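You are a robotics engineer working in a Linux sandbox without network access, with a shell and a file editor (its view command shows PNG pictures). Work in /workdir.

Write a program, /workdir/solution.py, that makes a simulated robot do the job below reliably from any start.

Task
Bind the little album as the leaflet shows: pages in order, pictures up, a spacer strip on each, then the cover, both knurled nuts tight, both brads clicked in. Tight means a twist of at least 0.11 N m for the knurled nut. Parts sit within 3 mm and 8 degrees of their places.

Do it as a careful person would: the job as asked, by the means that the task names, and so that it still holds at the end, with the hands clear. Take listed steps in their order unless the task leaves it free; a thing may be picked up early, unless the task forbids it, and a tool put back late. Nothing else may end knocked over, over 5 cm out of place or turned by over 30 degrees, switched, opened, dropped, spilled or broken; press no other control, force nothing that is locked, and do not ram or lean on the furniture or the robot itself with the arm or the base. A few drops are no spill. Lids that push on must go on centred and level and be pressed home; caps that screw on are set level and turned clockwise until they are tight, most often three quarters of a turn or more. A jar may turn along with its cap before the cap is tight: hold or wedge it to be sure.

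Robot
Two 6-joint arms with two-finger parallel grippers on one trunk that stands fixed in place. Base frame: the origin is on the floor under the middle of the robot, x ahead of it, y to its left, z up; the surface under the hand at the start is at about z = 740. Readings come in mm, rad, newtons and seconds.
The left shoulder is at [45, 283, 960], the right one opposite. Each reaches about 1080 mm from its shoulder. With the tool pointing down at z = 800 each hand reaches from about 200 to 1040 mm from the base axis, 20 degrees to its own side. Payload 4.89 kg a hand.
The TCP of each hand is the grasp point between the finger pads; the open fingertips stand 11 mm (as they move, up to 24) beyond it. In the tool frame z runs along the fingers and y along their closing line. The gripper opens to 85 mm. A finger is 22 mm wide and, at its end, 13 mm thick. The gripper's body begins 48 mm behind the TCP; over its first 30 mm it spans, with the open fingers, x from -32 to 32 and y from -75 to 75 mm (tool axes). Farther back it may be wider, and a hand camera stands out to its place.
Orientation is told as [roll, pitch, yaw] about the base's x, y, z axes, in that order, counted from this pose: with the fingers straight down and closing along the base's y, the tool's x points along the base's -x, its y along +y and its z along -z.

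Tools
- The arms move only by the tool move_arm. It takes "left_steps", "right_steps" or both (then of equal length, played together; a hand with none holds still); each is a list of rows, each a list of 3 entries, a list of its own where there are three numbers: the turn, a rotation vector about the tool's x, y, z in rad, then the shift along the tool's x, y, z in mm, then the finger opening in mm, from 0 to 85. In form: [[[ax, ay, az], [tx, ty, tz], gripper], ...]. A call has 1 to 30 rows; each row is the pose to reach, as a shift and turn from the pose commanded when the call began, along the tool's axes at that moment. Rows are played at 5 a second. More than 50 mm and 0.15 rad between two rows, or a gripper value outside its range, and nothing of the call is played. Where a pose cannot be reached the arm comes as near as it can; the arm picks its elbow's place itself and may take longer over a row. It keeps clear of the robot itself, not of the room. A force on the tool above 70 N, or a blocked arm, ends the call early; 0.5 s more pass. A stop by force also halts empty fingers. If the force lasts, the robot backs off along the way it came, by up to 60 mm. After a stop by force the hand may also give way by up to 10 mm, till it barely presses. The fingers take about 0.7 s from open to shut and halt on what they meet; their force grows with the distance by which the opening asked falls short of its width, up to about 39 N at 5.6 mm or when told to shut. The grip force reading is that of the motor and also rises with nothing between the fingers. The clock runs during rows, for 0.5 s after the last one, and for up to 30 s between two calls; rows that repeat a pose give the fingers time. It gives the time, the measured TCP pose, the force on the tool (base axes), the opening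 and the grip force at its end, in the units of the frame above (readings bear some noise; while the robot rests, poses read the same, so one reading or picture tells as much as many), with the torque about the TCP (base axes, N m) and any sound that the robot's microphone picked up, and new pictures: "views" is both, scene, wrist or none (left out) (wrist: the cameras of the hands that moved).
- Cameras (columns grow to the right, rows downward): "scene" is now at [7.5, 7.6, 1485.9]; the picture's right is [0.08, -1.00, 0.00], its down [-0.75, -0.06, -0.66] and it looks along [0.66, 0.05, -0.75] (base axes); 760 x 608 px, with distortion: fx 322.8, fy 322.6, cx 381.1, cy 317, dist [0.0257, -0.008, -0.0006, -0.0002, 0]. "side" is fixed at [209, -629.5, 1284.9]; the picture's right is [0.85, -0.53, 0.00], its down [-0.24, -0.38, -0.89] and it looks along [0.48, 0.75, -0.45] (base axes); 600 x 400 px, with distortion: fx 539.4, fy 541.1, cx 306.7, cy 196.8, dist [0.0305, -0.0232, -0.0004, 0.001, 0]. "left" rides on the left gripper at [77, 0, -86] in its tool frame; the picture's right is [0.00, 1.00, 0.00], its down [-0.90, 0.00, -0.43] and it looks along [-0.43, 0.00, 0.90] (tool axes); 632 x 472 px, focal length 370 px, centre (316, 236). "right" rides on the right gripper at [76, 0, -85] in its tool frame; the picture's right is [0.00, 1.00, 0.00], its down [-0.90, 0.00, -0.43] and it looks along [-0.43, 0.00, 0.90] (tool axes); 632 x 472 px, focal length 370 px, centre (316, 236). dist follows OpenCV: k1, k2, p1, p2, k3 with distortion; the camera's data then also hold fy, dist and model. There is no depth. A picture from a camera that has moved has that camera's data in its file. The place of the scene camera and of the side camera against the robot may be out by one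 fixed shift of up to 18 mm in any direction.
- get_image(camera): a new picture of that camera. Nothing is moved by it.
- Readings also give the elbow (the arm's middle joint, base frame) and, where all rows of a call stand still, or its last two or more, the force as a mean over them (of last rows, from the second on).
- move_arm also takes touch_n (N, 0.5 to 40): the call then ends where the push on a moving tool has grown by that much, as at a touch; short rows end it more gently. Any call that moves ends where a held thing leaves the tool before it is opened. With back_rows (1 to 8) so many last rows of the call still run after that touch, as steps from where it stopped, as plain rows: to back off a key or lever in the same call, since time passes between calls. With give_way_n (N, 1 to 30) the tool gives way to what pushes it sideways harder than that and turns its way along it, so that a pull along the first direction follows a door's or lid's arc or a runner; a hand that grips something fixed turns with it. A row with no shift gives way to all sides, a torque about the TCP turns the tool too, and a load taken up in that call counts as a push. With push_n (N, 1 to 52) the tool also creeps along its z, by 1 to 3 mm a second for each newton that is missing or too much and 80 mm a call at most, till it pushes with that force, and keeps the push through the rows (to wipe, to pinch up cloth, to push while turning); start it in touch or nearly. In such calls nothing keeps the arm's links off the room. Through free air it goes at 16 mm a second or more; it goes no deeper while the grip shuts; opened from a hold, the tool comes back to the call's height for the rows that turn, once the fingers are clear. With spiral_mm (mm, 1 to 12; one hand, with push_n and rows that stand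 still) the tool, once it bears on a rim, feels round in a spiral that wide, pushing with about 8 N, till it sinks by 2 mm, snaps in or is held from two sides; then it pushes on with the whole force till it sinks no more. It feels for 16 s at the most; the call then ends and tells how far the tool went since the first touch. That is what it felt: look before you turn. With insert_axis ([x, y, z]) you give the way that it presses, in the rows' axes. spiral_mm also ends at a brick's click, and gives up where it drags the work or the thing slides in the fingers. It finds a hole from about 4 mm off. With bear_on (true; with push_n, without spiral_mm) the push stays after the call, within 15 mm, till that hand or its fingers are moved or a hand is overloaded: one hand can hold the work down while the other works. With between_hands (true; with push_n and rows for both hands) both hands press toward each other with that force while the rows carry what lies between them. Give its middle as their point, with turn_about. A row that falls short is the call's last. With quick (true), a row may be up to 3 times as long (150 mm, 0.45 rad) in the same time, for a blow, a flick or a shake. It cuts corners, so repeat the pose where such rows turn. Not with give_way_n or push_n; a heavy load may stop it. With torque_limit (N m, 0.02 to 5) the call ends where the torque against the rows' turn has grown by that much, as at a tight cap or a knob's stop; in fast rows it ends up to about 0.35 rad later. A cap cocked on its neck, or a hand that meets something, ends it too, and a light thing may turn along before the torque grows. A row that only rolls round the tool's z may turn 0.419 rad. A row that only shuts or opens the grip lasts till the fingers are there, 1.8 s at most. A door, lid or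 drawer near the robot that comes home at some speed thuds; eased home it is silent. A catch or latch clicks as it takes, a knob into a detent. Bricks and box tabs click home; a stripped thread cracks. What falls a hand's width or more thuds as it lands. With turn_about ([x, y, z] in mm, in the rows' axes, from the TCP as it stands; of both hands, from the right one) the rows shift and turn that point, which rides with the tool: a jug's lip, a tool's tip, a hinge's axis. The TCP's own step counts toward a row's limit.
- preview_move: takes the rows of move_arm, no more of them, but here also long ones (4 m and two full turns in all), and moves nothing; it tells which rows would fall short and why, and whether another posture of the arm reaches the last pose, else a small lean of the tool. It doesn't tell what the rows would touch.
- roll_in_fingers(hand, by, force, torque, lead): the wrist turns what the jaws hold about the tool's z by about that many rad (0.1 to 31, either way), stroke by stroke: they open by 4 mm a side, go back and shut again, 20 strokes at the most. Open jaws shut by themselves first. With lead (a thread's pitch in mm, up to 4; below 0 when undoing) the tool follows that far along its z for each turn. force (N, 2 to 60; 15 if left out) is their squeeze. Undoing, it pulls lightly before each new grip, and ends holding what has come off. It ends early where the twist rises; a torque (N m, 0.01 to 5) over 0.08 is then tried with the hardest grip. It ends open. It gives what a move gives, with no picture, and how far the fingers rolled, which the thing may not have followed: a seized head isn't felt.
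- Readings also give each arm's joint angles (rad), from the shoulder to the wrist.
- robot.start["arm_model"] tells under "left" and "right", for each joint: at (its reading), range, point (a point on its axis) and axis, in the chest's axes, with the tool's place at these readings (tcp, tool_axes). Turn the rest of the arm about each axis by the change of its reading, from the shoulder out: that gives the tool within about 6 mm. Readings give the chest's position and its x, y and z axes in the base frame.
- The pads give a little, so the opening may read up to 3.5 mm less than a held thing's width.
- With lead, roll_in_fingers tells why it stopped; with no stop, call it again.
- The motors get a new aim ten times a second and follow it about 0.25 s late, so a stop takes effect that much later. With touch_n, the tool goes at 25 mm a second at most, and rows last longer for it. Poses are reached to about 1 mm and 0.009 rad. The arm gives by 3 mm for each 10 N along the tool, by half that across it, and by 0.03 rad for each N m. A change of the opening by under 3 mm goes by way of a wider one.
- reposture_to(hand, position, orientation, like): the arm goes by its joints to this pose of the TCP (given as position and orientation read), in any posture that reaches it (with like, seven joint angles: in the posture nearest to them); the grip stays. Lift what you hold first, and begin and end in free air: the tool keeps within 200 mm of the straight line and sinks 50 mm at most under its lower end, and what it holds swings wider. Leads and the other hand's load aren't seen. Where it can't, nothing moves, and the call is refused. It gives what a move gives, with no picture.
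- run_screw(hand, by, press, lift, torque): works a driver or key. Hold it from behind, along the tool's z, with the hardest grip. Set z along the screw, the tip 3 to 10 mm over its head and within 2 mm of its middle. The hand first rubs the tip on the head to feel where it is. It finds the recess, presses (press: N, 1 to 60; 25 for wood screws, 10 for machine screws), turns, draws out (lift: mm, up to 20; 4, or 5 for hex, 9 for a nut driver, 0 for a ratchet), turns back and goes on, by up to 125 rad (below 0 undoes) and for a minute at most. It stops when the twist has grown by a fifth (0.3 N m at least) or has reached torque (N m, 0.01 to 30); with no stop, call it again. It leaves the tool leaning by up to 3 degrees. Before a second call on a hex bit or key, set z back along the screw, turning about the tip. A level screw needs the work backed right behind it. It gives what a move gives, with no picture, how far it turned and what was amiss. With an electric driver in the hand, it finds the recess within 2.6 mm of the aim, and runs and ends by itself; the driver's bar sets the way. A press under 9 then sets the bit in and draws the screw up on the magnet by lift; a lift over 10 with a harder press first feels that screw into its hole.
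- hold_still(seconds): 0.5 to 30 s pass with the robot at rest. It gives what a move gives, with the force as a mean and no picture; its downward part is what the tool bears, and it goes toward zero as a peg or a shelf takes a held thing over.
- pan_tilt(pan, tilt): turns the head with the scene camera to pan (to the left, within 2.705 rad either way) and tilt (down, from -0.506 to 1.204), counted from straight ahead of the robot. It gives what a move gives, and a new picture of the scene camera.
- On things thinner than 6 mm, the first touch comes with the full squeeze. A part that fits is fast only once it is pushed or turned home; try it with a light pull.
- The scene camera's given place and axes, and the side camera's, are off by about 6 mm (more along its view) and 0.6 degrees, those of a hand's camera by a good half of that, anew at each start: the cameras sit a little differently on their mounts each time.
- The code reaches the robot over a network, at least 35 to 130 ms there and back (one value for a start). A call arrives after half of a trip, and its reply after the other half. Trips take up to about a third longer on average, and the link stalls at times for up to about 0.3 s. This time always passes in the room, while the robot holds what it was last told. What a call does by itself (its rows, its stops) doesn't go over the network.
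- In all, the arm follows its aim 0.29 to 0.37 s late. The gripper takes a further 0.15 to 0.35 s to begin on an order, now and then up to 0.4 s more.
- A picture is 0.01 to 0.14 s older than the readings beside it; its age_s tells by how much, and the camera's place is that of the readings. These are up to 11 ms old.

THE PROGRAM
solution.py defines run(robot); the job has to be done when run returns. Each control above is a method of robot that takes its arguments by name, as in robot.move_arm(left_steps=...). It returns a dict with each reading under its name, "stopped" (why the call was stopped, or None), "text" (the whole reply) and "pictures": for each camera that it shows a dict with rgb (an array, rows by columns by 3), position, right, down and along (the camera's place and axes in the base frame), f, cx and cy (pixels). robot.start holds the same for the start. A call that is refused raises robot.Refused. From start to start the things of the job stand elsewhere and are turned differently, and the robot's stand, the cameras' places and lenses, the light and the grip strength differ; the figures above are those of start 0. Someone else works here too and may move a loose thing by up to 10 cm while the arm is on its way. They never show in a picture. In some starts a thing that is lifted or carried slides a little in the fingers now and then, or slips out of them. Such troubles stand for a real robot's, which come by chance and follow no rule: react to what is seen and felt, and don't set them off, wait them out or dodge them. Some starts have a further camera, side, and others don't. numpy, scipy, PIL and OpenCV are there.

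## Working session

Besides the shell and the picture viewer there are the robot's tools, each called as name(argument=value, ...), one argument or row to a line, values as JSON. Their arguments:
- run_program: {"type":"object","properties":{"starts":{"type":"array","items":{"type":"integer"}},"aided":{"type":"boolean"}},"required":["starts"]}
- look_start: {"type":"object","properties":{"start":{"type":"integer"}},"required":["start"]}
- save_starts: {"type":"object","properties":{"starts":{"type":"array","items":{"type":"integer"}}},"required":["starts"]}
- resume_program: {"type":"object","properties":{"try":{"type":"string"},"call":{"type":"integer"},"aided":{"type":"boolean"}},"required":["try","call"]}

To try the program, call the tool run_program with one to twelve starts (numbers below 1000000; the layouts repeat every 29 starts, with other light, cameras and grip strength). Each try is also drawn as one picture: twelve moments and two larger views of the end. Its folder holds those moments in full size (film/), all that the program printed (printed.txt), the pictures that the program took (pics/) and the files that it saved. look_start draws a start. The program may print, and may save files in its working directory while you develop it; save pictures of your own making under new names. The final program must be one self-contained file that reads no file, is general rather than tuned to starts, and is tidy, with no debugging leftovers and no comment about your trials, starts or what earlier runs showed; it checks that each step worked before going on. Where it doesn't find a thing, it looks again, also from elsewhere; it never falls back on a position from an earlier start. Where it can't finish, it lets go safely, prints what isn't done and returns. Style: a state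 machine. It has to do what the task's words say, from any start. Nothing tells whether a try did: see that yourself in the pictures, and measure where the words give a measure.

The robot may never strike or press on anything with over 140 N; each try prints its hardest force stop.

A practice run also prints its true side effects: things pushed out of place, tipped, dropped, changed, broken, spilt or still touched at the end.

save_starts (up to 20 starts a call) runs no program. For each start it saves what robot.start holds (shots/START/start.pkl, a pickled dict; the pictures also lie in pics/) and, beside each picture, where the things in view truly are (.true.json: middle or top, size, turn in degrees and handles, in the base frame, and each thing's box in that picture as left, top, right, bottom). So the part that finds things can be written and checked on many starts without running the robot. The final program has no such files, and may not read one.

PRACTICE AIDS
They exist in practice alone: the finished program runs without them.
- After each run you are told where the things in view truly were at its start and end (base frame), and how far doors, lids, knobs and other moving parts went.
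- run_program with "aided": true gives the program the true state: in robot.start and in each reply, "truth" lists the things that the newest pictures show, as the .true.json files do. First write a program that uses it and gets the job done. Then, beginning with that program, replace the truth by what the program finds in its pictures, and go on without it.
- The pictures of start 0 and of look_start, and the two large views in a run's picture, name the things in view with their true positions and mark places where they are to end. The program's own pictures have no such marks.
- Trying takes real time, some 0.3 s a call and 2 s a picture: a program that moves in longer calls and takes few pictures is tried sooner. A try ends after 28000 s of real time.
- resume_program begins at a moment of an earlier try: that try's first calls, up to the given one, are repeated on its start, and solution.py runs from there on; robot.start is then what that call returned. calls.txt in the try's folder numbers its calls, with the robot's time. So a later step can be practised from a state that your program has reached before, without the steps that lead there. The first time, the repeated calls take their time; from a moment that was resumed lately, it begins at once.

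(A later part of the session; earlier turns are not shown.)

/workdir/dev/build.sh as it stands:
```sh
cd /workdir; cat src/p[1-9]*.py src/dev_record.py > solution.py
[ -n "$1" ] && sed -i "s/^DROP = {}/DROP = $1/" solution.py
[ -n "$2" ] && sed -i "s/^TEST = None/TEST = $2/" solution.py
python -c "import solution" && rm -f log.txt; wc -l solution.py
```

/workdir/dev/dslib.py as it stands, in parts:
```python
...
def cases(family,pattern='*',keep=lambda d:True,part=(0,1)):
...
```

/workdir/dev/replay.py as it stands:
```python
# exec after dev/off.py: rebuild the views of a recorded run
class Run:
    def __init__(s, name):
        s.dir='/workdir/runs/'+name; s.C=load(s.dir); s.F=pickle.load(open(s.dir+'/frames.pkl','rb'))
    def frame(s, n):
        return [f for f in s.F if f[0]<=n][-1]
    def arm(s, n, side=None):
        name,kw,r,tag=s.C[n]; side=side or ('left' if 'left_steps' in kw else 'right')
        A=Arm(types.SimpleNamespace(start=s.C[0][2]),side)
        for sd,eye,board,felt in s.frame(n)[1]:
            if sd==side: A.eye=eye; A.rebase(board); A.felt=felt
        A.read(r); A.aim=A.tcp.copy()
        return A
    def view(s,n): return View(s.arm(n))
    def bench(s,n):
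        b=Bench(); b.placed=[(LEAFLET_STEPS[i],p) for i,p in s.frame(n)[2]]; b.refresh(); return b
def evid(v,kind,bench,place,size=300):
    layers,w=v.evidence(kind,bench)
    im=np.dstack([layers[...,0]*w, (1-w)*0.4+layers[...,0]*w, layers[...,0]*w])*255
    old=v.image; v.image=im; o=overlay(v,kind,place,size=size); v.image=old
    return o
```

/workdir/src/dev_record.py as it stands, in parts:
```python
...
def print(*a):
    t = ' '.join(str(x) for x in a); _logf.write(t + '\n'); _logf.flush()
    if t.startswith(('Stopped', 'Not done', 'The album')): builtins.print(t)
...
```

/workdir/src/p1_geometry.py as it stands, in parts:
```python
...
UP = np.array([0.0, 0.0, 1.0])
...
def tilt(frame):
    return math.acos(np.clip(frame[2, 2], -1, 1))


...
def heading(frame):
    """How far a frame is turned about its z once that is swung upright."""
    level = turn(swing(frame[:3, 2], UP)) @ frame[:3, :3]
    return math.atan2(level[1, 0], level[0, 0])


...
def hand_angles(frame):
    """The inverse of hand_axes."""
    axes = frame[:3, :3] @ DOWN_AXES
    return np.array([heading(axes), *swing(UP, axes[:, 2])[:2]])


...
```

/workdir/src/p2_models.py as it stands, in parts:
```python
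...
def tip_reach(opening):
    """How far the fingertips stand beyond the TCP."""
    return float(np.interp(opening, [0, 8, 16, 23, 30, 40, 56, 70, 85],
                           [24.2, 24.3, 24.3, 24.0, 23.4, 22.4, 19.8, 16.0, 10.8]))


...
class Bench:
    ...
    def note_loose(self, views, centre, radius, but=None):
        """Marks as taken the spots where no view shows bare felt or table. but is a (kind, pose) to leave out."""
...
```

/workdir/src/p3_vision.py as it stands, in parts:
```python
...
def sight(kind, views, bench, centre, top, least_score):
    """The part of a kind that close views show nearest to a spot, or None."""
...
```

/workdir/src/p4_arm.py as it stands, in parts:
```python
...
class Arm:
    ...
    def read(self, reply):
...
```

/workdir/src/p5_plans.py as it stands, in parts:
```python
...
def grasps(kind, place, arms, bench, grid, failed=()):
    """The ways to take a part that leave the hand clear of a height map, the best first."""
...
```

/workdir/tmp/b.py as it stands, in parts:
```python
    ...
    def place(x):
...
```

```bash
cd /workdir && cat src/p3_vision.py
```

```text
# ---------------------------------------------------------------------------
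# Seeing
# ---------------------------------------------------------------------------

def log_tints(image):
    logs = np.log(image.astype(np.float32) + 4)
    return logs[..., :2] - logs[..., 1:]


def likeness(tints, tint):
    """From 0 to 1: how much of a pixel is of this tint rather than grey."""
    size = norm(tint)
    along = tints @ np.float32(tint) / size ** 2
    across = abs(tints @ np.float32([tint[1], -tint[0]])) / size
    most = 1.8 if tint == WOOD else 3.0
    return (np.clip((along - 0.44) / 0.2, 0, 1) * np.clip((most - along) / 0.2, 0, 1)
            * np.clip((0.18 - across) / 0.05, 0, 1)).astype(np.float32)


def board_from_scene(picture):
    """Where the coloured pages on their rests put the board, and how many pages agree."""
    step, z = 4.0, TABLE_HEIGHT + BOARD_THICKNESS
    xs, ys = np.arange(250, 1250, step), np.arange(-500, 800, step)
    points = corners(xs, ys, [z + RAIL_TOP]) - picture["position"]
    axes = np.array([picture["right"], picture["down"], picture["along"]])
    lens = np.array([[picture["f"], 0, picture["cx"]], [0, picture.get("fy", picture["f"]), picture["cy"]], [0, 0, 1]])
    rays = points @ axes.T
    rays[:, 2] = np.maximum(rays[:, 2], 0.5 * norm(rays[:, :2], axis=1))
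    pixels = cv2.projectPoints(rays, np.zeros(3), np.zeros(3), lens, np.array(picture.get("dist", np.zeros(5))))[0]
    image = cv2.remap(picture["rgb"], pixels.reshape(len(xs), len(ys), 2).astype(np.float32), None, cv2.INTER_LINEAR)
    tints = log_tints(image)
    tints -= np.median(tints[image.min(axis=2) > 40], axis=0)
    shares = [np.minimum(cv2.blur(likeness(tints, kind.tints[0]), (28, 14)) / 0.5, 1.3) for kind in PAGES + [COVER]]
    best = (-1.0, None)
    for yaw in sorted(np.arange(-0.3, 0.31, 0.05), key=abs):
        offsets = [np.round(spin(yaw)[:2, :2] @ rest / step).astype(int) for rest in PAGE_RESTS.values()]
        votes = sum(np.roll(share, -offset, axis=(0, 1)) for share, offset in zip(shares, offsets))
        votes = cv2.GaussianBlur(votes, (0, 0), 1.5)
        i, j = np.unravel_index(votes.argmax(), votes.shape)
        if votes[i, j] > best[0] + 0.15:
            best = (float(votes[i, j]), pose([xs[i], ys[j], z], spin(yaw)))
    return best


class View:
    """A hand camera's picture, with its place and with what the fingers leave free."""

    def __init__(self, arm):
        picture = arm.reply["pictures"][arm.side]
        self.arm, self.focal = arm, picture["f"]
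        self.middle = np.array([picture["cx"], picture["cy"]]) - 0.5
        self.image = cv2.GaussianBlur(picture["rgb"].astype(np.float32), (0, 0), 0.6)
        self.hand_in_base = pose(arm.reply[arm.side + "_position"], camera_axes(picture) @ arm.stated_eye[:3, :3].T)
        self.width = arm.width
        self.update()

    def update(self):
        """Takes over the arm's present calibration."""
        self.hand = inv(self.arm.board) @ self.hand_in_base
        self.camera = self.hand @ self.arm.eye
        self.tints = log_tints(self.image) - self.arm.felt
        self.free = ~self.cover([apply(self.hand, piece) for piece in finger_solids(self.width)], grow=2)
        self.free[-75:, :50] = self.free[-75:, -50:] = False
        self.evidences = {}

    def project(self, points, camera=None):
        camera = self.camera if camera is None else camera
        rays = (np.asarray(points) - camera[:3, 3]) @ camera[:3, :3]
        return rays[..., :2] / np.maximum(rays[..., 2:], 5.0) * self.focal + self.middle

    def sample(self, image, points):
        """An image's values at a grid of points; 0 outside it."""
        mode = cv2.INTER_NEAREST if image.dtype == np.uint8 else cv2.INTER_LINEAR
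        return cv2.remap(image, self.project(points).astype(np.float32), None, mode)

    def cover(self, solids, grow=0):
        """The pixels that these convex pieces cover."""
        mask = np.zeros(self.image.shape[:2], np.uint8)
        for piece in solids:
            cv2.fillConvexPoly(mask, cv2.convexHull(np.round(self.project(piece)).astype(np.int32)), 1)
        return cv2.dilate(mask, np.ones((2 * grow + 1,) * 2, np.uint8)) > 0

    def evidence(self, kind, bench):
        """For each of a kind's tints where it shows, and how much each pixel counts."""
        if kind not in self.evidences:
            layers = np.dstack([likeness(self.tints, tint) for tint in kind.tints])
            hidden = self.cover([box_corners(box, 0.8) for box in bench.lookalikes(kind)], grow=1)
            body = layers[..., 0]
            if kind is NUT:
                green = self.image[..., 1]
                glare = (green > np.clip(0.92 * green.max(), 195, 215)) & (self.tints[..., 0] < 0.08)
                body[glare & (self.tints[..., 1] > 0.15)] = 1
                hidden |= glare & (body < 0.5) & ((self.tints[..., 1] > 0.02) | (green > 0.97 * green.max()))
            if kind is BRAD:
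                layers[..., 1] = np.maximum(layers[..., 1], likeness(self.tints, ORANGE))
                amid = cv2.morphologyEx(body, cv2.MORPH_CLOSE, cv2.getStructuringElement(cv2.MORPH_ELLIPSE, (41, 41)))
                body[:] = np.maximum(body, amid * (norm(self.tints, axis=2) > 0.25) - layers[..., 1])
            if kind in (NUT, STRIP):
                light = self.image[..., 0] * body
                around = cv2.morphologyEx(light, cv2.MORPH_CLOSE, cv2.getStructuringElement(cv2.MORPH_ELLIPSE, (25, 25)))
                body *= np.clip((self.image[..., 0] / (around + 1) - 0.6) / 0.2, 0, 1)
            self.evidences[kind] = layers, (self.free * ~hidden).astype(np.float32)
        return self.evidences[kind]


def camera_axes(picture):
    return Rotation.from_matrix(np.c_[picture["right"], picture["down"], picture["along"]]).as_matrix()


def top_edges(x, y, size_x, size_y, z, outward=1):
    """Points along a level rectangle, each with the direction that leads off the wood."""
    rows = []
    for axis, half, other in ((0, size_x / 2, size_y / 2), (1, size_y / 2, size_x / 2)):
        for side, offset in itertools.product((-1, 1), np.linspace(2.5 - other, other - 2.5, max(2, round(other / 1.8)))):
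            row = np.array([x, y, z, 0, 0, 0], float)
            row[[axis, 1 - axis, 3 + axis]] += side * half, offset, side * outward
            rows.append(row)
    return np.array(rows)


BOARD_EDGES = np.vstack([top_edges(0, 0, 77.5, 131.5, 4.7), top_edges(0, 0, 57.9, 111.9, 4.7, -1)]
                        + [top_edges(x, y, size_x - 0.2, size_y - 0.2, top) for x, y, size_x, size_y, _, top in PEGS + [BLOCK]])


def find_edges(view, camera, free, reach):
    """Looks for the woodwork's top edges within reach pixels of where they should show."""
    points, outward = BOARD_EDGES[:, :3], BOARD_EDGES[:, 3:]
    pixels = view.project(points, camera)
    along = view.project(points + 0.3 * np.cross(UP, outward), camera) - pixels
    normals = np.c_[along[:, 1], -along[:, 0]] / (norm(along, axis=1)[:, None] + 1e-9)
    normals *= np.sign(((view.project(points + 0.3 * outward, camera) - pixels) * normals).sum(1))[:, None]
    steps = np.arange(-reach - 2.5, reach + 2.6, 0.5)
    line = (pixels[:, None] + normals[:, None] * steps[None, :, None]).astype(np.float32)
    seen = cv2.remap(free.astype(np.uint8), line, None, cv2.INTER_NEAREST).all(axis=1)
    profile = cv2.remap(view.image, line, None, cv2.INTER_LINEAR)
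    wood = cv2.remap(likeness(view.tints, WOOD), line, None, cv2.INTER_LINEAR)[:, :-8]
    light = profile.sum(axis=2)
    drop = (light[:, 3:-5] - light[:, 5:-3]) / math.sqrt(3)
    peak = (drop >= np.roll(drop, 1, axis=1)) & (drop > np.roll(drop, -1, axis=1))
    bright = (light[:, :-8] / (light.max(axis=1, keepdims=True) + 1)) ** 4
    merit = peak * drop * wood * bright / (1 + (steps[4:-4] / (1.5 * reach)) ** 2)
    rows, best = np.arange(len(points)), np.clip(merit.argmax(axis=1), 1, merit.shape[1] - 2)
    before, at, after = (drop[rows, best + k] for k in (-1, 0, 1))
    offset = steps[4:-4][best] + 0.25 * np.clip((before - after) / np.minimum(before - 2 * at + after, -1e-6), -1, 1)
    found = seen & (merit[rows, best] > 3)
    return points[found], (pixels + normals * offset[:, None])[found], normals[found]


def board_shift(four):
    return nudge([*four[:3], 0, 0, four[3]])


def fit_board(views, bench, spread, reaches):
    """Fits the camera's mount (6 numbers) and the board's place (4) to the woodwork's edges.

    spread tells how far each number may be off. Returns the numbers, how many edges fit and their share."""
    def cameras(x):
        return [inv(board_shift(x[6:])) @ view.camera @ nudge(x[:6]) for view in views]

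    def misses(x):
        return np.concatenate([((view.project(points, camera) - pixels) * normals).sum(1)
                               for view, camera, (points, pixels, normals) in zip(views, cameras(x), edges)])

    free = [view.free & ~view.cover([box_corners(box) for box in bench.boxes()]) for view in views]
    x = np.zeros(10)
    for reach in reaches:
        edges = [find_edges(view, camera, mask, reach) for view, camera, mask in zip(views, cameras(x), free)]
        scaled = least_squares(lambda s: np.r_[misses(s * spread), 0.3 * s], x / spread, loss="soft_l1" if reach > 4 else "cauchy",
                               f_scale=max(0.3, reach / 8), x_scale=1 / np.maximum(spread, 0.1), max_nfev=15).x
        x = scaled * spread
    good = abs(misses(x)) < 0.7
    return x, int(good.sum()), good.mean() if len(good) else 0.0


def best_match(maps, templates):
    """For each cell the best score of any template on any map, and which map and template gave it."""
    scores = np.array([[cv2.filter2D(values, -1, template, borderType=cv2.BORDER_REPLICATE) for template in templates]
                       for values in maps]).reshape(-1, *maps[0].shape)
    return scores.max(axis=0), np.divmod(scores.argmax(axis=0), len(templates))


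def jig_from_view(view):
    """The shift of the board that lays the jig and the pegs on the wood in a view."""
    step, xs, ys = 1.5, np.arange(-240, 240.1, 1.5), np.arange(-300, 300.1, 1.5)
    grid = corners(xs, ys, [5]).reshape(len(xs), len(ys), 3)
    wood = view.sample(likeness(view.tints, WOOD) * view.free, grid).astype(np.float32)
    teal = view.sample(likeness(view.tints, TEAL) * view.free, grid).astype(np.float32)
    yaws, local = np.arange(-0.15, 0.151, 0.025), corners(*[np.arange(-84, 84.1, step)] * 2, [0]).reshape(113, 113, 3)
    templates = []
    for yaw in yaws:
        x, y, _ = np.moveaxis(abs(local @ spin(yaw)), 2, 0)
        inside, rim = (x < 28) & (y < 55), (x > 29) & (x < 38.5) & (y < 65.5) | (y > 56) & (y < 65.5) & (x < 38.5)
        templates.append(np.float32(rim / rim.sum() - inside / inside.sum()) / 2)
    score, (_, which) = best_match([wood - teal], templates)
    i, j = np.unravel_index(score.argmax(), score.shape)
    return float(score[i, j]), pose([xs[i], ys[j], 0], spin(yaws[which[i, j]]))


def footprint_template(kind, yaw, step):
    """Weights that add up a kind's tint over its footprint and take off what lies around it."""
    reach = step * math.ceil((70 if kind.flat else 22) / step)
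    axis = np.arange(-reach, reach + 0.1, step)
    x, y, _ = np.moveaxis(corners(axis, axis, [0]).reshape(len(axis), len(axis), 3) @ spin(yaw), 2, 0)
    if kind is STRIP:
        inside, around = (abs(x) < 5.5) & (abs(y) < 53), (abs(x) > 12) & (abs(x) < 18) & (abs(y) < 53) | (abs(x) < 6) & (abs(y) > 58)
    elif kind.flat:
        inside = (abs(x) < 27) & (abs(y) < 54) & ((x > 12) | (abs(y) > 44))
        around = (abs(x) < 36) & (abs(y) < 63) & ((abs(x) > 31) | (abs(y) > 58)) | (abs(x + 8) < 12) & (abs(y) < 30)
    else:
        inside, around = np.hypot(x, y) < 9, abs(np.hypot(x, y) - 19) < 3
    return np.float32(inside / inside.sum() - (0.4 if kind.flat else 0.8) * around / around.sum())


def spot(kind, views, bench, centre, radius, heights):
    """Likely poses of parts of a kind at one of these heights, the best first, as (score, pose)."""
    step = 2.0 if kind.flat else 1.5
    cells = bench.cells[bench.window(centre, radius)]
    xs, ys = (np.arange(cells[0, 0, k], cells[-1, -1, k], step) for k in (0, 1))
    grid = corners(xs, ys, [0]).reshape(len(xs), len(ys), 3)
    allowed, album = bench.may_hold_parts(grid[..., 0], grid[..., 1]), bench.album()

    def mosaic(z):
        total, weights = np.full(grid.shape[:2], 0.3e-4), np.full(grid.shape[:2], 1e-4)
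        for view in views:
            layers, weight = view.evidence(kind, bench)
            shown = layers[..., 0]
            if kind is BRAD:
                shown = np.minimum(layers.sum(axis=2), cv2.morphologyEx(shown, cv2.MORPH_CLOSE, np.ones((35, 35))))
            nearness = (300 / norm(grid - view.camera[:3, 3], axis=2)) ** 8
            total += nearness * view.sample(shown * weight, grid + UP * z)
            weights += nearness * view.sample(weight, grid + UP * z)
        return np.float32(total / weights) * ((z > album[5] - 5) | (abs(grid[..., :2]) > np.divide(album[2:4], 2)).any(axis=2))

    maps = [mosaic(z) for z in heights]
    yaws = np.arange(0, math.pi * (1 if kind is STRIP else 2), math.pi / 30 if kind is STRIP else math.pi / 18) if kind.flat else [0.0]
    score, (which_map, which_yaw) = best_match(maps, [footprint_template(kind, yaw, step) for yaw in yaws])
    score[~allowed] = 0
    found = []
    while score.max() > 0.42 and len(found) < 10:
        i, j = np.unravel_index(score.argmax(), score.shape)
        place = pose([xs[i], ys[j], heights[which_map[i, j]]], spin(yaws[which_yaw[i, j]]))
        found.append((float(score[i, j]), place))
        x, y, _ = np.moveaxis(abs(apply(inv(place), grid)), 2, 0)
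        score[(x < (18 if kind is STRIP else 60)) & (y < 85) if kind.flat else np.hypot(x, y) < 21] = 0
    return found


class Matcher:
    """Draws a part's model into some views and moves it until it covers the part's tints."""

    FINE = 3

    def __init__(self, kind, views, bench, near, room=12):
        self.kind, self.patches = kind, []
        self.pieces = [piece for piece, _ in kind.solids] + kind.marks
        self.points, self.splits = np.vstack(self.pieces), np.cumsum([len(piece) for piece in self.pieces])[:-1]
        self.middles = np.array([piece.mean(axis=0) for piece, _ in kind.solids])
        for view in views:
            layers, weight = view.evidence(kind, bench)
            if bench.album_may_hide(near[:3, 3], view.camera[:3, 3]):
                weight = weight * ~view.cover([box_corners(bench.album(), 0.5)])
            pixels = view.project(apply(near, self.points))
            margin = room * view.focal / norm(near[:3, 3] - view.camera[:3, 3])
            (u0, v0), (u1, v1) = (np.clip(np.round(edge), 0, weight.shape[::-1]).astype(int)
                                  for edge in (pixels.min(axis=0) - margin, pixels.max(axis=0) + margin))
            if u1 - u0 > 15 and v1 - v0 > 15:
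                self.patches.append((view, np.array([u0, v0]), layers[v0:v1, u0:u1], weight[v0:v1, u0:u1, None]))

    def draw(self, place, view, corner, layers):
        if self.kind is NUT and place[2, 2] < 0:
            place = flipped(place)
        pixels = (view.project(apply(place, self.points)) - corner + 0.5) * self.FINE - 0.5
        hulls = [cv2.convexHull(piece) for piece in np.split(np.round(pixels * 16).astype(np.int32), self.splits)]
        eye = apply(inv(place), view.camera[:3, 3])
        height, width = layers.shape[:2]
        canvas = np.zeros((height * self.FINE, width * self.FINE, 3 if self.kind is BRAD else 1), np.uint8)
        for k in np.argsort(-norm(self.middles - eye, axis=1)):
            cv2.fillConvexPoly(canvas, hulls[k], (255 * np.eye(3)[self.kind.solids[k][1]]).tolist(), shift=4)
        if eye[2] > 0:
            for hull in hulls[len(self.middles):]:
                cv2.fillConvexPoly(canvas, hull, 0, shift=4)
        drawn = np.atleast_3d(cv2.resize(canvas, (width, height), interpolation=cv2.INTER_AREA)) * np.float32(1 / 255)
        if self.kind is BRAD:
            return drawn[..., :2] + drawn[..., 2:] * np.dstack([1 - layers[..., 1], layers[..., 1]])
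        return drawn

    def misses(self, place, blur):
        """The blurred difference between drawing and pictures, thinned out to match the blur."""
        skip = max(1, int(blur))
        parts = [cv2.GaussianBlur((self.draw(place, view, corner, layers) - layers) * weight, (0, 0), blur)
                 for view, corner, layers, weight in self.patches]
        return np.concatenate([part[::skip, ::skip].ravel() for part in parts] + [[0.0]]) * skip

    def cost(self, place, blur=1.0):
        return float(np.square(self.misses(place, blur)).sum())

    def refine(self, place, spread, blurs=(4, 2, 1), axes=None):
        """Gauss-Newton. spread tells how far each of the six numbers of a nudge, in these axes, may go."""
        pivot = pose(place[:3, 3], place[:3, :3] if axes is None else axes)
        spread = np.asarray(spread, float)
        moving, x = np.flatnonzero(spread), np.zeros(6)
        probes = np.array([0.4, 0.4, 0.6, 1, 3, 1] if self.kind.flat else [0.4, 0.4, 0.6, 5, 5, 5])

        def moved(six):
            return pivot @ nudge(six) @ inv(pivot) @ place

        def total(six, residual):
            return residual @ residual + np.square(six[moving] / spread[moving]).sum()

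        for blur in blurs:
            residual = self.misses(moved(x), blur)
            for _ in range(5):
                slopes = np.array([(self.misses(moved(x + np.eye(6)[k] * probes[k]), blur) - residual) / probes[k] for k in moving])
                stiffness = np.diag(1 / spread[moving] ** 2)
                change = np.zeros(6)
                change[moving] = -np.linalg.solve(slopes @ slopes.T + stiffness, slopes @ residual + stiffness @ x[moving])
                trials = [(x + share * change, self.misses(moved(x + share * change), blur)) for share in (0.5, 1, 2)]
                best = min(trials, key=lambda trial: total(*trial))
                gain = total(x, residual) - total(*best)
                if gain > 0:
                    x, residual = best
                if gain < 0.004 * total(x, residual):
                    break
        return moved(x)

    def agreement(self, place, unseen=0.0):
        """The share of the model that shows its tints, in the worst of the views that see it well.

        If none does, the best view counts; if that sees hardly any of it, the answer is unseen."""
        results = [(0.12, unseen)]
        for view, corner, layers, weight in self.patches:
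            drawn = self.draw(place, view, corner, layers).sum(axis=2, keepdims=True)
            seen, tinted = (drawn * weight).sum(), (drawn * weight * np.minimum(layers.sum(axis=2, keepdims=True), 1)).sum()
            results.append(((seen - 30) / (drawn.sum() + 1), tinted / (seen + 1e-6)))
        return float(min((share for visible, share in results if visible > 0.3), default=max(results)[1]))


def attitudes(kind, place):
    """Poses to start from: the ways that a part may lie."""
    if kind.flat:
        turns = [(0.25, 0, 0), (0.6, 0, 0), (0, 0.8, 0)] + [(0, 0.35, 0)] * (kind is not STRIP)
        return [place] + [place @ pose(axes=turn(side * np.array(vector))) for vector in turns for side in (-1, 1)]
    leans = [(0.0, 0.0)] + [(lean, k * 2 * math.pi / count) for lean, count in ((0.55, 8), (1.05, 10), (1.57, 12)) for k in range(count)]
    if kind is BRAD:
        leans += [(math.pi - lean, way) for lean, way in leans if lean < 1.5]
    spins = np.arange(3) * math.pi / 9 if kind is BRAD else [0.0]
    return [pose(place[:3, 3], spin(way) @ turn([lean, 0, 0]) @ spin(twist)) for lean, way in leans for twist in spins]


def levelled(place, z):
    return pose([*place[:2, 3], z], spin(heading(place)))


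@dataclass
class Sighting:
    """A part as it was seen: its pose, whether it lies level, and how well the model fits."""
    place: np.ndarray
    level: bool
    agreement: float


def shows_collar(views, place):
    """Whether a nut's upper face bears the collar of its underside, whose wall shows as a dark arc."""
    darkness = []
    for view in views:
        eye = apply(inv(place), view.camera[:3, 3])
        rays = math.atan2(eye[1], eye[0]) + np.linspace(-0.7, 0.7, 9)
        grid = np.array([[[r * math.cos(ray), r * math.sin(ray), 5.0] for r in np.arange(2, 11.1, 0.25)] for ray in rays])
        light = view.sample(view.image[..., 0], apply(place, grid))
        dip = 1 - (light + 1) / (cv2.morphologyEx(light, cv2.MORPH_CLOSE, np.ones((1, 15))) + 1)
        darkness.append(np.median(dip[:, 8:-8].max(axis=1)))
    return max(darkness) > 0.2


def shows_pin(views, place):
    """Whether a brad's upper face bears the pin, which is darker than its surroundings, while the eye is brighter."""
    middle = apply(place, [circle(0, 0, radius, [6.0], 24) for radius in (0.6, 1.2, 1.8)])
    around = apply(place, [circle(0, 0, radius, [5.0], 24) for radius in (4.8, 5.5, 6.2)])
    return np.mean([np.percentile(view.sample(view.image[..., 1], middle), 30)
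                    / (np.median(view.sample(view.image[..., 1], around)) + 1) for view in views]) < 1


def faces_mixed_up(kind, views, place, top):
    """Whether a fitted pose has a part's underside where its top is."""
    face_down = place[2, 2] < 0
    if kind.flat:
        return kind is STRIP and face_down
    if abs(place[2, 2]) < 0.45:
        return kind is NUT and place[:3, 2] @ top < 0
    return face_down != (shows_collar if kind is NUT else shows_pin)(views, flipped(place) if face_down else place)


def fit_part(kind, views, bench, rough, top=UP):
    """The pose of the part near a rough one, from views that show it from different sides.

    top is the way that the top of a nut is believed to face, should it stand on its rim."""
    matcher = Matcher(kind, views, bench, rough)
    spread = [10, 10, 10, 30, 60, 20] if kind.flat else [10, 10, 10, 60, 60, 0 if kind is NUT else 60]
    starts = sorted(attitudes(kind, rough), key=lambda place: matcher.cost(place, 2))[:5]
    fits = [matcher.refine(place, spread, (4, 2)) for place in starts + [rough]]
    place = matcher.refine(min(fits, key=matcher.cost), spread, (1,))
    if faces_mixed_up(kind, views, place, top):
        place = matcher.refine(flipped(place), spread, (2, 1)) if kind is BRAD else flipped(place)
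    inverted = place[2, 2] < 0
    upright = flipped(place) if inverted else place
    height = bench.support(kind, place) + (kind.top if inverted else kind.rest)
    pitched = kind.flat and abs(place[2, 1]) > 0.035
    level = abs(height - place[2, 3]) < 3 + inverted and not pitched and tilt(upright) < (0.45 if kind is STRIP or inverted else 0.22)
    if level:
        place = levelled(upright, height)
        place = matcher.refine(flipped(place) if inverted else place, [5, 5, 0, 0, 0, spread[5]], (1,))
    return Sighting(place, level, matcher.agreement(place) * bench.has_room_for(kind, place))


def spot_leaning(kind, views, bench, centre):
    """The rough pose of a page or strip in any attitude: it is where the rays through its tint cross. None if they do not."""
    across, heights = np.arange(-96, 97, 3), np.arange(-6, 85, 3)
    grid = corners(centre[0] + across, centre[1] + across, heights).reshape(-1, len(heights), 3)
    shown = bench.may_hold_parts(grid[..., 0], grid[..., 1]) * 1.0
    for view in views:
        layers, weight = view.evidence(kind, bench)
        shown *= view.sample(layers[..., 0] * weight, grid)
    lumps = ndimage.label(shown.reshape(len(across), len(across), -1) > 0.5, np.ones((3, 3, 3)))[0].ravel()
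    middles = [grid.reshape(-1, 3)[lumps == k].mean(axis=0) for k in np.flatnonzero(np.bincount(lumps) > 200) if k]
    if not middles:
        return None
    middle = min(middles, key=lambda point: norm((point - centre)[:2]))
    matcher = Matcher(kind, views, bench, pose(middle), room=50)
    turns = [(0.4, 0, 0), (0.8, 0, 0), (1.15, 0, 0)] + [(0, 0.6, 0), (0, 1.1, 0)] * (kind is not STRIP)
    starts = [pose(middle, spin(yaw) @ turn(side * np.array(vector))) for vector in turns for side in (-1, 1)
              for yaw in np.arange(18) * math.pi / (18 if kind is STRIP else 9)]
    starts.sort(key=lambda place: matcher.cost(place, 4))
    return min((matcher.refine(place, [20, 20, 20, 40, 40, 40], (8, 4)) for place in starts[:6]), key=matcher.cost)


def sight(kind, views, bench, centre, top, least_score):
    """The part of a kind that close views show nearest to a spot, or None."""
    def distance(place):
        return norm((place[:3, 3] - centre)[:2])

    highest = min(bench.fixed[bench.window(centre, 50)].max(), POST_TOP) if abs(centre[0]) < 90 else RAIL_TOP
    found = spot(kind, views, bench, centre, 170, kind.rest + np.arange(-BOARD_THICKNESS, max(highest, RAIL_TOP) + 1, 9))
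    found = [place for score, place in found if score > least_score]
    sighting = fit_part(kind, views, bench, min(found, key=distance), top) if found else None
    doubtful = sighting is None or sighting.agreement < 0.85
    if kind.flat and (doubtful or distance(sighting.place) > 50):
        rough = spot_leaning(kind, views, bench, centre)
        leaning = None if rough is None else fit_part(kind, views, bench, rough)
        if leaning and leaning.agreement > 0.85 and (doubtful or distance(leaning.place) < distance(sighting.place)):
            return leaning
    return sighting
```

```bash
cd /workdir && cat src/p4_arm.py src/dev_record.py; cat tmp/t62.py; cat tmp/t9.py; cat tmp/ed1.py
```

```text
# ---------------------------------------------------------------------------
# The arms
# ---------------------------------------------------------------------------

NOTHING = np.zeros((0, 3))


class Stuck(Exception):
    """The job cannot go on."""


class Arm:
    """One arm: its readings, its reach and its moves, all in the board's frame."""

    SIDE_OFFSET, WRIST_OFFSET, WRIST_TO_TCP = 133.3, 99.7, 242.0
    LONGEST, TWIST_RANGE, MOST_ACROSS = 806.0, 2.85, 190.0
    LOOKING_OPENING = 28.0

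    def __init__(self, robot, side):
        self.robot, self.side = robot, side
        self.sign = 1 if side == "left" else -1
        start = robot.start
        self.shoulder = np.add(start["chest position"], start["arm_model"][side]["point"][0])
        self.board = np.eye(4)
        self.read(start)
        self.aim = self.tcp.copy()
        self.opening = min(self.width, 85.0)
        self.holds = False      # whether something has been between the fingers since they last shut
        picture = start["pictures"][side]
        self.stated_eye = inv(self.tcp) @ pose(picture["position"], camera_axes(picture))
        self.eye = self.stated_eye.copy()
        self.felt = np.zeros(2, np.float32)

    def rebase(self, shift):
        """Goes over to a board frame that has this pose in the present one."""
        self.board = self.board @ shift
        self.tcp, self.aim = inv(shift) @ self.tcp, inv(shift) @ self.aim
        self.shoulder = apply(inv(shift), self.shoulder)

    def read(self, reply):
        self.reply = reply
        angles = Rotation.from_euler("xyz", reply[self.side + "_orientation"])
        self.tcp = inv(self.board) @ pose(reply[self.side + "_position"], angles.as_matrix() @ DOWN_AXES)
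        self.width = reply[self.side + "_grip_width"]
        self.grip_force = reply[self.side + "_grip_force"]
        self.force = np.array(reply[self.side + "_wrist_force"])
        self.torque = np.array(reply[self.side + "_wrist_torque"])

    def free_yaw(self, frame):
        """The tool's yaw at this place with the last joint in the middle of its range."""
        wrist = frame[:3, 3] - self.WRIST_TO_TCP * frame[:3, 2] - self.shoulder
        offset = math.asin(self.SIDE_OFFSET / max(norm(wrist[:2]), 200))
        return math.atan2(wrist[1], wrist[0]) + self.sign * offset

    def twist(self, frame):
        """How far the last joint is from the middle of its range."""
        return wrap(hand_angles(frame)[0] - self.free_yaw(frame))

    def reaches(self, frame):
        yaw = self.free_yaw(frame)
        across = np.array([-math.sin(yaw), math.cos(yaw), 0])
        wrist = (frame[:3, 3] - self.WRIST_TO_TCP * frame[:3, 2] + self.sign * self.SIDE_OFFSET * across
                 - self.WRIST_OFFSET * unit(np.cross(frame[:3, 2], across)))
        return (250 < norm(wrist - self.shoulder) < self.LONGEST and self.sign * frame[1, 3] > -self.MOST_ACROSS
                and abs(self.twist(frame)) < self.TWIST_RANGE - 0.3)

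    def reaches_down(self, x, y, z=90):
        frame = pose([x, y, z], hand_axes(0))
        return self.reaches(pose(frame[:3, 3], hand_axes(self.free_yaw(frame))))

    def path(self, start, end, step):
        """Poses from start to end; the yaw goes the way that keeps the last joint in range."""
        first, last = (np.r_[frame[:3, 3], self.free_yaw(frame) + self.twist(frame), hand_angles(frame)[1:]]
                       for frame in (start, end))
        change = last - first
        turns = max((abs(change[3]) + 0.5 * norm(change[4:])) / 0.14, norm(change[3:]) / 0.135)
        count = math.ceil(max(norm(change[:3]) / step, turns, 1))
        between = [first + change * k / count for k in range(1, count + 1)]
        return [pose(numbers[:3], hand_axes(*numbers[3:])) for numbers in between]

    def play(self, frames, views=None, **options):
        """Moves through these poses, one for each row. Returns why it stopped, if it did."""
        if len(frames) > 30:
            return self.play(frames[:25], **options) or self.play(frames[25:], views, **options)
        rows, vector = [], np.zeros(3)
        for frame in frames:
            step = inv(self.aim) @ frame
            short = turn_vector(step)
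            vector = min((short, short - 2 * math.pi * unit(short)), key=lambda choice: norm(choice - vector))
            rows.append([vector.round(5).tolist(), step[:3, 3].round(3).tolist(), float(self.opening)])
        self.read(self.robot.move_arm(**{self.side + "_steps": rows}, **options, **({"views": views} if views else {})))
        stopped = self.reply["stopped"] or ""
        self.holds &= self.width > self.opening + 1.0 and "left the tool" not in stopped
        if "lies on the row" in stopped:
            way = unit(frames[-1][:3, 3] - self.aim[:3, 3])
            self.aim = shifted(self.aim, way * np.dot(self.tcp[:3, 3] - self.aim[:3, 3], way))
        elif stopped or "push_n" in options:
            self.aim = self.tcp.copy()
        else:
            self.aim = frames[-1]
        if norm(self.force) < 3:
            lag = np.clip(self.aim[:3, 3] - self.tcp[:3, 3], -0.7, 0.7)
            slack = np.clip(turn_vector(self.aim[:3, :3] @ self.tcp[:3, :3].T), -0.004, 0.004)
            self.aim = pose(self.tcp[:3, 3] + lag, turn(slack) @ self.tcp[:3, :3])
        return stopped

    def move(self, frame, step=40.0, rest=0, **options):
        return self.play(self.path(self.aim, frame, step) + [frame] * rest, **options)

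    def rise(self, distance, step=15.0, **options):
        return self.move(shifted(self.aim, UP * distance), step, **options)

    def lower(self, z, touch):
        """Goes straight down to a height, or until the tool touches something."""
        return self.move(at_height(self.aim, z), step=3.0, touch_n=touch)

    def press(self, force, **options):
        """Pushes straight down, whichever way the tool leans."""
        down = self.aim[:3, :3].T @ -UP
        leaning = {"insert_axis": down.round(4).tolist()} if down[2] < 0.999 else {}
        return self.play([self.aim] * 5, push_n=force, **leaning, **options)

    def roll(self, angle, step=0.4, lead=0.0, **options):
        """Turns the tool about its own z, clockwise seen from above, following a thread of that lead."""
        angles = np.linspace(0, angle, math.ceil(abs(angle) / step) + 1)[1:]
        return self.play([self.aim @ pose([0, 0, lead * a / (2 * math.pi)], spin(a)) for a in angles], **options)

    def grip(self, opening):
        self.opening, self.holds = opening, opening < self.opening
        self.play([self.aim])

    def settle(self, frame, within=0.55, upright=0.9, tries=2):
        """Takes out what is left between the measured pose and the wanted one."""
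        for _ in range(tries):
            miss = frame[:3, 3] - self.tcp[:3, 3]
            slack = turn_vector(frame[:3, :3] @ self.tcp[:3, :3].T)
            if norm(miss[:2]) < within and abs(miss[2]) < upright and norm(slack) < 0.008:
                break
            if self.move(pose(self.aim[:3, 3] + 0.8 * miss, turn(0.5 * slack) @ self.aim[:3, :3]), rest=1):
                break

    def travel(self, target, bench, load=NOTHING, opening=None, **options):
        """Moves to the target over whatever is in the way; the fingers go to a new opening once they are clear.

        load is the points of a held part, in the tool's frame."""
        opening = self.opening if opening is None else opening
        points = np.vstack([hand_points(self.opening), hand_points(opening), load])
        frames = [self.aim] + self.path(self.aim, target, 40.0)
        floors = np.array([bench.safe_height(frame, points) for frame in frames])
        floors[1:-1] = np.maximum(floors[1:-1], np.maximum(floors[:-2], floors[2:]))
        rows = np.arange(len(frames))
        heights = (floors - 25 * abs(rows - rows[:, None])).max(axis=1)
        frames = [at_height(frame, max(z, frame[2, 3])) for frame, z in zip(frames, heights)]
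        if frames[0][2, 3] > self.aim[2, 3] + 1:
            stopped = self.rise(frames[0][2, 3] - self.aim[2, 3])
            if stopped:
                return stopped
        self.opening = opening
        if frames[-1][2, 3] > target[2, 3] + 0.1:
            frames += frames[-1:] + self.path(frames[-1], target, 15.0)
        return self.play(frames[1:] + [target], **options)

    def park(self, bench):
        spot = pose([-200, self.sign * 440, 220], hand_axes(0))
        if norm(self.tcp[:3, 3] - spot[:3, 3]) > 20:
            self.travel(spot, bench)

    def viewpoint(self, target, distance, yaw, aside=0.0, lean=(0.0, 0.0)):
        """A pose in reach from which the camera sees the target ahead of the fingers, as nearly as it can."""
        outward = unit((target - self.shoulder)[:2])
        in_tool = self.eye[:3, 3] + distance * np.array([-0.22, 0, 0.975]) + [0, aside, 0]
        for extra in np.arange(0, 1.6, 0.05):
            more, back = min(extra, 0.8), 400 * max(extra - 0.8, 0)
            axes = hand_axes(yaw, lean[0] + more * outward[1], lean[1] - more * outward[0])
            frame = pose(target - axes @ in_tool - back * np.r_[outward, 0], axes)
            if self.reaches(shifted(frame, 15 * UP)):
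                return frame
        raise Stuck("a spot that has to be looked at is out of reach")

    def look(self, bench, *viewpoint, **options):
        frame = self.viewpoint(*viewpoint, **options)
        frame = at_height(frame, max(frame[2, 3], bench.safe_height(frame, hand_points(self.LOOKING_OPENING))))
        self.travel(frame, bench, opening=self.LOOKING_OPENING, views="wrist")
        return View(self)




# ---- development only: record the calls
import pickle, builtins, time as _time, traceback
DROP = {}
_logf = open('log.txt', 'w')
def print(*a):
    t = ' '.join(str(x) for x in a); _logf.write(t + '\n'); _logf.flush()
    if t.startswith(('Stopped', 'Not done', 'The album')): builtins.print(t)
np.set_printoptions(suppress=True, linewidth=200, precision=2)
def _fmt(x):
    if isinstance(x, (float, np.floating)): return '%.3f' % x
    if isinstance(x, Sighting): return 'at %s yaw %.2f tilt %.2f level %s agr %.2f' % (x.place[:3, 3], heading(x.place), tilt(x.place), x.level, x.agreement)
    if isinstance(x, Plan):
        g = x.grasp; return '%s at %s ang %s w %.1f open %.1f cost %.1f -> %s %s yaw %.2f tilt %.2f' % (g.arm.side + ' PHOTO' * g.handle.raised, g.frame[:3, 3], hand_angles(g.frame), g.width, g.opening, g.cost, 'seat' if x.to_seat else 'ASIDE', x.goal[:3, 3], heading(x.goal), tilt(x.goal))
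    return x
def note(*a): print(' *', *[_fmt(x) for x in a])
def _wrap_state(name):
    f = getattr(Job, name)
    def g(self):
        self.robot.step = len(self.bench.placed); self.robot.family = self.kind and self.kind.family; self.robot.tag = name; print(name.upper(), self.kind.name if self.kind else '', '#%d' % len(self.robot.calls))
        self.robot.frames.append((len(self.robot.calls), [(a.side, a.eye, a.board, a.felt) for a in self.arms], [(LEAFLET_STEPS.index(k), p) for k, p in self.bench.placed], self.held, self.sighting))
        try: return f(self)
        except Exception: print(traceback.format_exc()); raise
    setattr(Job, name, g)
for _s in State:
    if _s is not State.END: _wrap_state(_s.name.lower())
class Recorder:
    def __init__(s, robot):
        s._r = robot; s.start = robot.start; s.Refused = robot.Refused; s.calls = []; s.tag = ''; s.frames = []; s.drops = {}; s.step = 0; s.family = ''; s.rng = np.random.default_rng(int(robot.start['pictures']['scene']['rgb'].sum()))
        s.calls.append(('start', {}, s._pack(robot.start), ''))
    def _pack(s, r):
        r = dict(r)
        r['pictures'] = {k: {**v, 'rgb': cv2.imencode('.png', v['rgb'])[1]} for k, v in (r.get('pictures') or {}).items()}
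        return r
    def __getattr__(s, name):
        f = getattr(s._r, name)
        def call(**kw):
            side = 'left' if 'left_steps' in kw else 'right'; drop = False
            if name == 'move_arm' and s.tag == 'carry' and 'views' in kw and s.drops.get(s.step, 0) < 1 and s.rng.random() < DROP.get(s.family, 0):
                rows = kw[side + '_steps']; k = int(s.rng.integers(max(0, len(rows) - 4), max(1, len(rows)))); drop = True; s.drops[s.step] = 1
                g = rows[0][2]; kw = dict(kw); kw[side + '_steps'] = [[a, b, g if i < k - 1 else min(85.0, g + 22)] for i, (a, b, _) in enumerate(rows[:k + 2])]
            r = f(**kw)
            if drop: r = dict(r); r['stopped'] = 'the held thing left the tool'; r['text'] += '\nforced: the held thing left the tool'
            s.calls.append((name, kw, s._pack(r), s.tag))
            side = 'left' if 'left_steps' in kw else 'right'
            if name == 'move_arm':
                rows = kw[side + '_steps']
                print('   #%d t%.0f %s n%d g%.0f' % (len(s.calls) - 1, r['time_s'], side[0], len(rows), rows[-1][2]), {k: v for k, v in kw.items() if 'steps' not in k} or '',
                      r[side + '_position'], r[side + '_orientation'], 'w', r[side + '_grip_width'], r[side + '_grip_force'], 'F', r[side + '_wrist_force'], 'Tz', r[side + '_wrist_torque'][2],
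                      [l[:110] for l in r['text'].split('\n') if not l.startswith(('left', 'right', 'chest', 'head', 'time', 'truth'))] or '')
            return r
        return call
TEST = None
if TEST:
    LEAFLET_STEPS[:] = TEST
    _plan = Job.plan
    def _skip(self):
        self.bench.placed.append((self.kind, pose([0, 0, 10]))); return State.NEXT_STEP
    Job.plan = _skip
_finish = Job.finish
def _measure(self):
    for x, y in POSTS if MEASURE else ():
        post = pose([x, y, COVER_TOP + 4.5 + tip_reach(22)], hand_axes(0)); arm = self.use_arm_for(x, y)
        arm.travel(shifted(post, 20 * UP), self.bench, opening=31.0); arm.lower(post[2, 3], touch=3); arm.settle(post)
        def truth():
            return [t.get('yaw') for t in arm.reply.get('truth') or [] if t['name'] in ('knurled nut', 'front cover')]
        arm.play([arm.aim] * 8, views='wrist'); zero = arm.torque[2]; rows = [truth()]
        arm.grip(14.0)
        for k in range(14):
            arm.play([arm.aim @ pose(axes=spin(0.03))] * 6, views='wrist' if k % 3 == 1 else None)
            rows.append((round(heading(arm.tcp @ pose(axes=DOWN_AXES)), 3), round(arm.torque[2] - zero, 2), truth() if k % 3 == 1 else ''))
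            if abs(arm.torque[2] - zero) > 0.26: break
        note('measure', rows); arm.grip(31.0)
    return _finish(self)
MEASURE = False
Job.finish = _measure
_run = run
def run(robot):
    rec = Recorder(robot); t = _time.process_time()
    try:
        _run(rec)
    except Exception:
        print(traceback.format_exc()); builtins.print(traceback.format_exc()[-600:])
    finally:
        print('cpu', _time.process_time() - t)
        for k in range(0, len(rec.calls), 200): pickle.dump(rec.calls[k:k + 200], open('calls%d.pkl' % (k // 200), 'wb'))
        pickle.dump([(n, a, p, h, None if g is None else g.place) for n, a, p, h, g in rec.frames], open('frames.pkl', 'wb'))
exec(open('dev/dslib.py').read())
import os
for fam,pat in (('strip','027_start69_0337'),('strip','027_start69_0138'),('strip','027_start62_0144'),('strip','027_start62_0205'),('nut','027_start86_04[3-6]*'),('brad','027_start63_055*'),('strip','028_start67_02[7-9]*'),('strip','028_start69_0[23][0-29]*')):
  for d in cases(fam,pat):
    k=d['kind']; b=d['bench']
    s=sight(k,d['views'],b,d['centre'],UP,0.55)
    if s is None: continue
    R=Run(d['run']); arms=[R.arm(d['ns'][1],x) for x in ('right','left')]
    b.note_loose(d['views'],d['centre'],110,but=(k,s.place))
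    t0=time.time(); g=grasps(k,s.place,arms,b,b.cautious); t1=time.time()
    out=[]
    for f in (plan_drag,plan_push):
        r=f(k,s.place,arms,b,b.cautious); out.append(r and (r.arm.side,r.start[:3,3]-[0,0,tip_reach(0)],hand_angles(r.start),(r.end-r.start)[:2,3]))
    print(d['name'],s.place[:3,3],'tilt %.2f agr %.2f'%(tilt(s.place),s.agreement),len(g),'%.1fs %.1fs'%(t1-t0,time.time()-t1)); print('    ',out)
# planner on the true layouts
exec(open('/workdir/dev/off.py').read())
import json
KIND={k.name:k for k in LEAFLET_STEPS}
for s in [int(a) for a in sys.argv[1:]] or range(29):
    st=pickle.load(open(f'shots/{s}/start.pkl','rb')); T={}
    for f in glob.glob(f'shots/{s}/pics/*.true.json'):
        for t in json.load(open(f))['things']:
            if t['name'] in KIND: T[t['name'],tuple(t['centre'])]=t
    B=np.array([t for t in T.values() if t['name']=='purple page'][0]['centre'])+[32,-152,-12.]
    arms=[Arm(types.SimpleNamespace(start=st),x) for x in('right','left')]
    for a in arms: a.rebase(pose(B))
    bench=Bench(); parts=[]
    for t in T.values():
        k=KIND[t['name']]; P=pose(np.array(t['centre'])-B,spin(math.radians(t['yaw']+90)))
        if t['tilt']<2: P[2,3]=bench.support(k,P)+k.rest
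        parts.append([k,P,t['tilt']])
    out=[]; t0=time.time()
    for k in LEAFLET_STEPS:
        p=min([p for p in parts if p[0] is k],key=lambda p:norm(p[1][:2,3])); parts=[q for q in parts if q is not p]
        m=np.zeros(bench.SHAPE,np.uint8)
        for q in parts: cv2.fillConvexPoly(m,cv2.convexHull(np.round(apply(q[1],q[0].points)[:,1::-1]-bench.ORIGIN[::-1]).astype(np.int32)),1)
        bench.loose=cv2.dilate(m,np.ones((3,3)))>0; bench.refresh(); P=p[1]; txt=''
        if p[2]>=2: txt='~'; P[2,3]=bench.support(k,P)+k.rest
        if True:
          for it in range(4):
            for a in arms: a.aim=pose([-200,a.sign*440,220],hand_axes(0))
            a=arms[int(P[1,3]>70)]; a.aim=a.viewpoint(P[:3,3],210,0)
            S=Sighting(P,p[2]<2 or it>0,1); R=None
            for grid in(bench.cautious,bench.fixed):
                o=grasps(k,P,arms,bench,grid); R=plan_to_seat(k,S,o,bench,grid) or plan_aside(k,S,o,arms,bench)
                if R: break
                R=plan_drag(k,P,arms,bench,grid) or plan_push(k,P,arms,bench,grid)
                if R: break
                txt+='!'
            if R is None: txt+='NONE%s'%P[:2,3]; break
            if isinstance(R,Shove): P2=R.end@inv(R.start)@P; txt+=('drag' if R.drags else 'push')+'%s>'%np.round(P2[:2,3]-P[:2,3]); P=P2; continue
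            g=R.grasp; h=inv(g.frame)@P
            txt+=g.arm.side[0].upper()+('o%.0f'%h[0,3] if abs(h[0,3])>1 and not lean_of(g.frame)>0.01 else '')+('l%.1f'%lean_of(g.frame) if lean_of(g.frame)>0.01 else '')+('n' if g.opening-g.width<8 else '')+('p' if k is BRAD and g.width>20 else '')
            if R.to_seat: break
            txt+='>%d,%d>'%tuple(R.goal[:2,3]); P=levelled(R.goal,k.rest)
        out.append(k.name[0 if k.flat else -3]+':'+txt)
        bench.placed.append((k,R.goal if isinstance(R,Plan) and R.to_seat else bench.seats(k)[0]))
    print(s,B[:2],' '.join(out),'%.0fs'%(time.time()-t0),flush=True)
import re
def sub(f, old, new, count=1):
    s=open(f).read()
    assert s.count(old)>=1, (f, old)
    assert count!=1 or s.count(old)==1, (f, old, s.count(old))
    open(f,'w').write(s.replace(old,new))
P1,P2,P3,P4,P5,P6=['/workdir/src/'+n for n in ('p1_geometry.py','p2_models.py','p3_vision.py','p4_arm.py','p5_plans.py','p6_job.py')]
```

```bash
cd /workdir && sh dev/build.sh && cat dev/off.py dev/dslib.py dev/par.sh dev/odd.sh && cat > tmp/t70.py <<'EOF'
exec(open('dev/dslib.py').read())
import os
for fam,pat in (('strip','028_start67_02[7-9]*'),('strip','028_start69_0328*')):
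  for d in list(cases(fam,pat))[:2]:
    k=d['kind']; b=d['bench']
    s=sight(k,d['views'],b,d['centre'],UP,0.55)
    if s is None: continue
    R=Run(d['run']); arms=[R.arm(d['ns'][1],x) for x in ('right','left')]
    b.note_loose(d['views'],d['centre'],110,but=(k,s.place))
    print(d['name'],s.place[:3,3],'yaw %.2f tilt %.2f agr %.2f'%(heading(s.place),tilt(s.place),s.agreement))
    for grid in (b.cautious,b.fixed):
      t0=time.time(); g=grasps(k,s.place,arms,b,grid); t1=time.time()
      out=[]
      for f in (plan_drag,plan_push):
        r=f(k,s.place,arms,b,grid); out.append(r and (r.arm.side,r.start[:3,3]-[0,0,tip_reach(0)],hand_angles(r.start),(r.end-r.start)[:2,3]))
      print('  ',len(g),'%.1fs %.1fs'%(t1-t0,time.time()-t1)); print('    ',out)
EOF
python tmp/t70.py
```

```text
1903 solution.py
import sys,glob,time,pickle,types
sys.path.insert(0,'/workdir/dev')
from rec import *
exec(''.join(open(f).read() for f in sorted(glob.glob('/workdir/src/p[1-9]*.py'))))
np.set_printoptions(suppress=True,linewidth=200,precision=2)
def mkview(arm,r): arm.read(r); return View(arm)
def truths(C):
    known={}
    for n,kw,r,tag in C:
        for t in r.get('truth') or []: known[t['name']]=t
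    return np.array(known['purple page']['centre'])+[32,-152,-12.]
def overlay(v,kind,place,crop=True,size=300):
    im=cv2.resize(np.clip(v.image,0,255).astype(np.uint8),None,fx=3,fy=3,interpolation=cv2.INTER_CUBIC)
    for p in [p for p,_ in kind.solids]+kind.marks:
        cv2.polylines(im,[cv2.convexHull(np.round((v.project(apply(place,p))*3+1)*16).astype(np.int32))],True,(0,255,0),1,cv2.LINE_AA,4)
    if not crop: return im
    uv=v.project(apply(place,np.vstack([p for p,_ in kind.solids])))*3; c=(uv.min(0)+uv.max(0))/2; h=(uv.max(0)-uv.min(0)).max()/2+40
    return cv2.resize(cv2.getRectSubPix(im,(int(2*h),)*2,tuple(c)),(size,size),interpolation=cv2.INTER_AREA)
def dataset(fam):
    D=pickle.load(open(f'/workdir/tmp/data_{fam}.pkl','rb'))
    for d in D:
        A=Arm(types.SimpleNamespace(start=d['start']),d['side']); A.eye,A.board,A.felt=d['cal']
        d['views']=[mkview(A,r) for r in d['replies']]
    return D
def cropat(v,im,c,r,size=200):
    uv=v.project(c); h=int(r*v.focal/norm(c-v.camera[:3,3]))
    return cv2.resize(cv2.getRectSubPix(im,(2*h,2*h),tuple(uv)),(size,size),interpolation=cv2.INTER_NEAREST)
exec(open('/workdir/dev/off.py').read()); exec(open('/workdir/dev/replay.py').read())
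KIND={k.name:k for k in LEAFLET_STEPS}
def cases(family,pattern='*',keep=lambda d:True,part=(0,1)):
    for f in sorted(glob.glob('/workdir/tmp/ds/%s/%s.pkl'%(family,pattern)))[part[0]::part[1]]:
        d=pickle.load(open(f,'rb'))
        if not keep(d): continue
        for r in d['replies']:
            for v in r['pictures'].values(): v['rgb']=cv2.imdecode(v['rgb'],1)
        A=Arm(types.SimpleNamespace(start=d['start']),d['side']); A.eye,A.board,A.felt=d['cal']
        d['views']=[mkview(A,r) for r in d['replies']]; d['arm']=A; d['name']=f.split('/')[-1][:-4]; d['kind']=KIND[d['kind']]
        b=Bench(); b.placed=[(LEAFLET_STEPS[i],p) for i,p in d['placed']]; b.refresh(); d['bench']=b
        yield d
export OMP_NUM_THREADS=1 OPENBLAS_NUM_THREADS=1; s=$1; f=$2; shift 2
python $s $f 0 2 "$@" > tmp/o0 2>&1 & python $s $f 1 2 "$@" > tmp/o1 2>&1; wait; sort tmp/o0 tmp/o1
cd /workdir; python dev/brief.py "$@" | sed 's/([^)]*)//g' | grep -v ": F \(SURVEY F \)\?\(~0\.[0-9]* \)\?P C \(St @*K\|Th @*Ti K\|Cl @*<snap#[0-9]*> K\) *\(B[-0-9.,]* *\)\?$" | grep -v "^LOC CAL $" | cut -c1-250
028_start67_0270 [ 140.48 -292.32   -7.  ] yaw 0.04 tilt 0.00 agr 0.90
   0 0.4s 11.5s
     [None, None]
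   0 0.3s 5.0s
     [('right', array([ 140.48, -292.32,   -5.  ]), array([-1.53,  0.  ,  0.  ]), array([29.97,  1.26])), ('right', array([ 137.49, -221.38,   -8.1 ]), array([0.04, 0.  , 0.  ]), array([  2.32, -54.95]))]
028_start67_0272 [ 139.86 -292.51   -7.  ] yaw 0.05 tilt 0.00 agr 0.86
   0 0.3s 12.9s
     [None, None]
   0 0.5s 5.5s
     [('right', array([ 139.86, -292.51,   -5.  ]), array([-1.53,  0.  ,  0.  ]), array([29.97,  1.37])), ('right', array([ 140.61, -221.4 ,   -8.1 ]), array([0.05, 0.  , 0.  ]), array([  2.51, -54.94]))]
028_start69_0328 [ 134.85 -299.73   -4.98] yaw 0.01 tilt 0.47 agr 0.95
   0 0.3s 7.0s
     [None, None]
   0 0.5s 12.9s
     [('right', array([ 142.85, -299.63,   -2.98]), array([1.58, 0.  , 0.  ]), array([30.  ,  0.36])), ('right', array([ 137.99, -228.6 ,   -8.1 ]), array([0.01, 0.  , 0.  ]), array([  0.91, -74.99]))]
```

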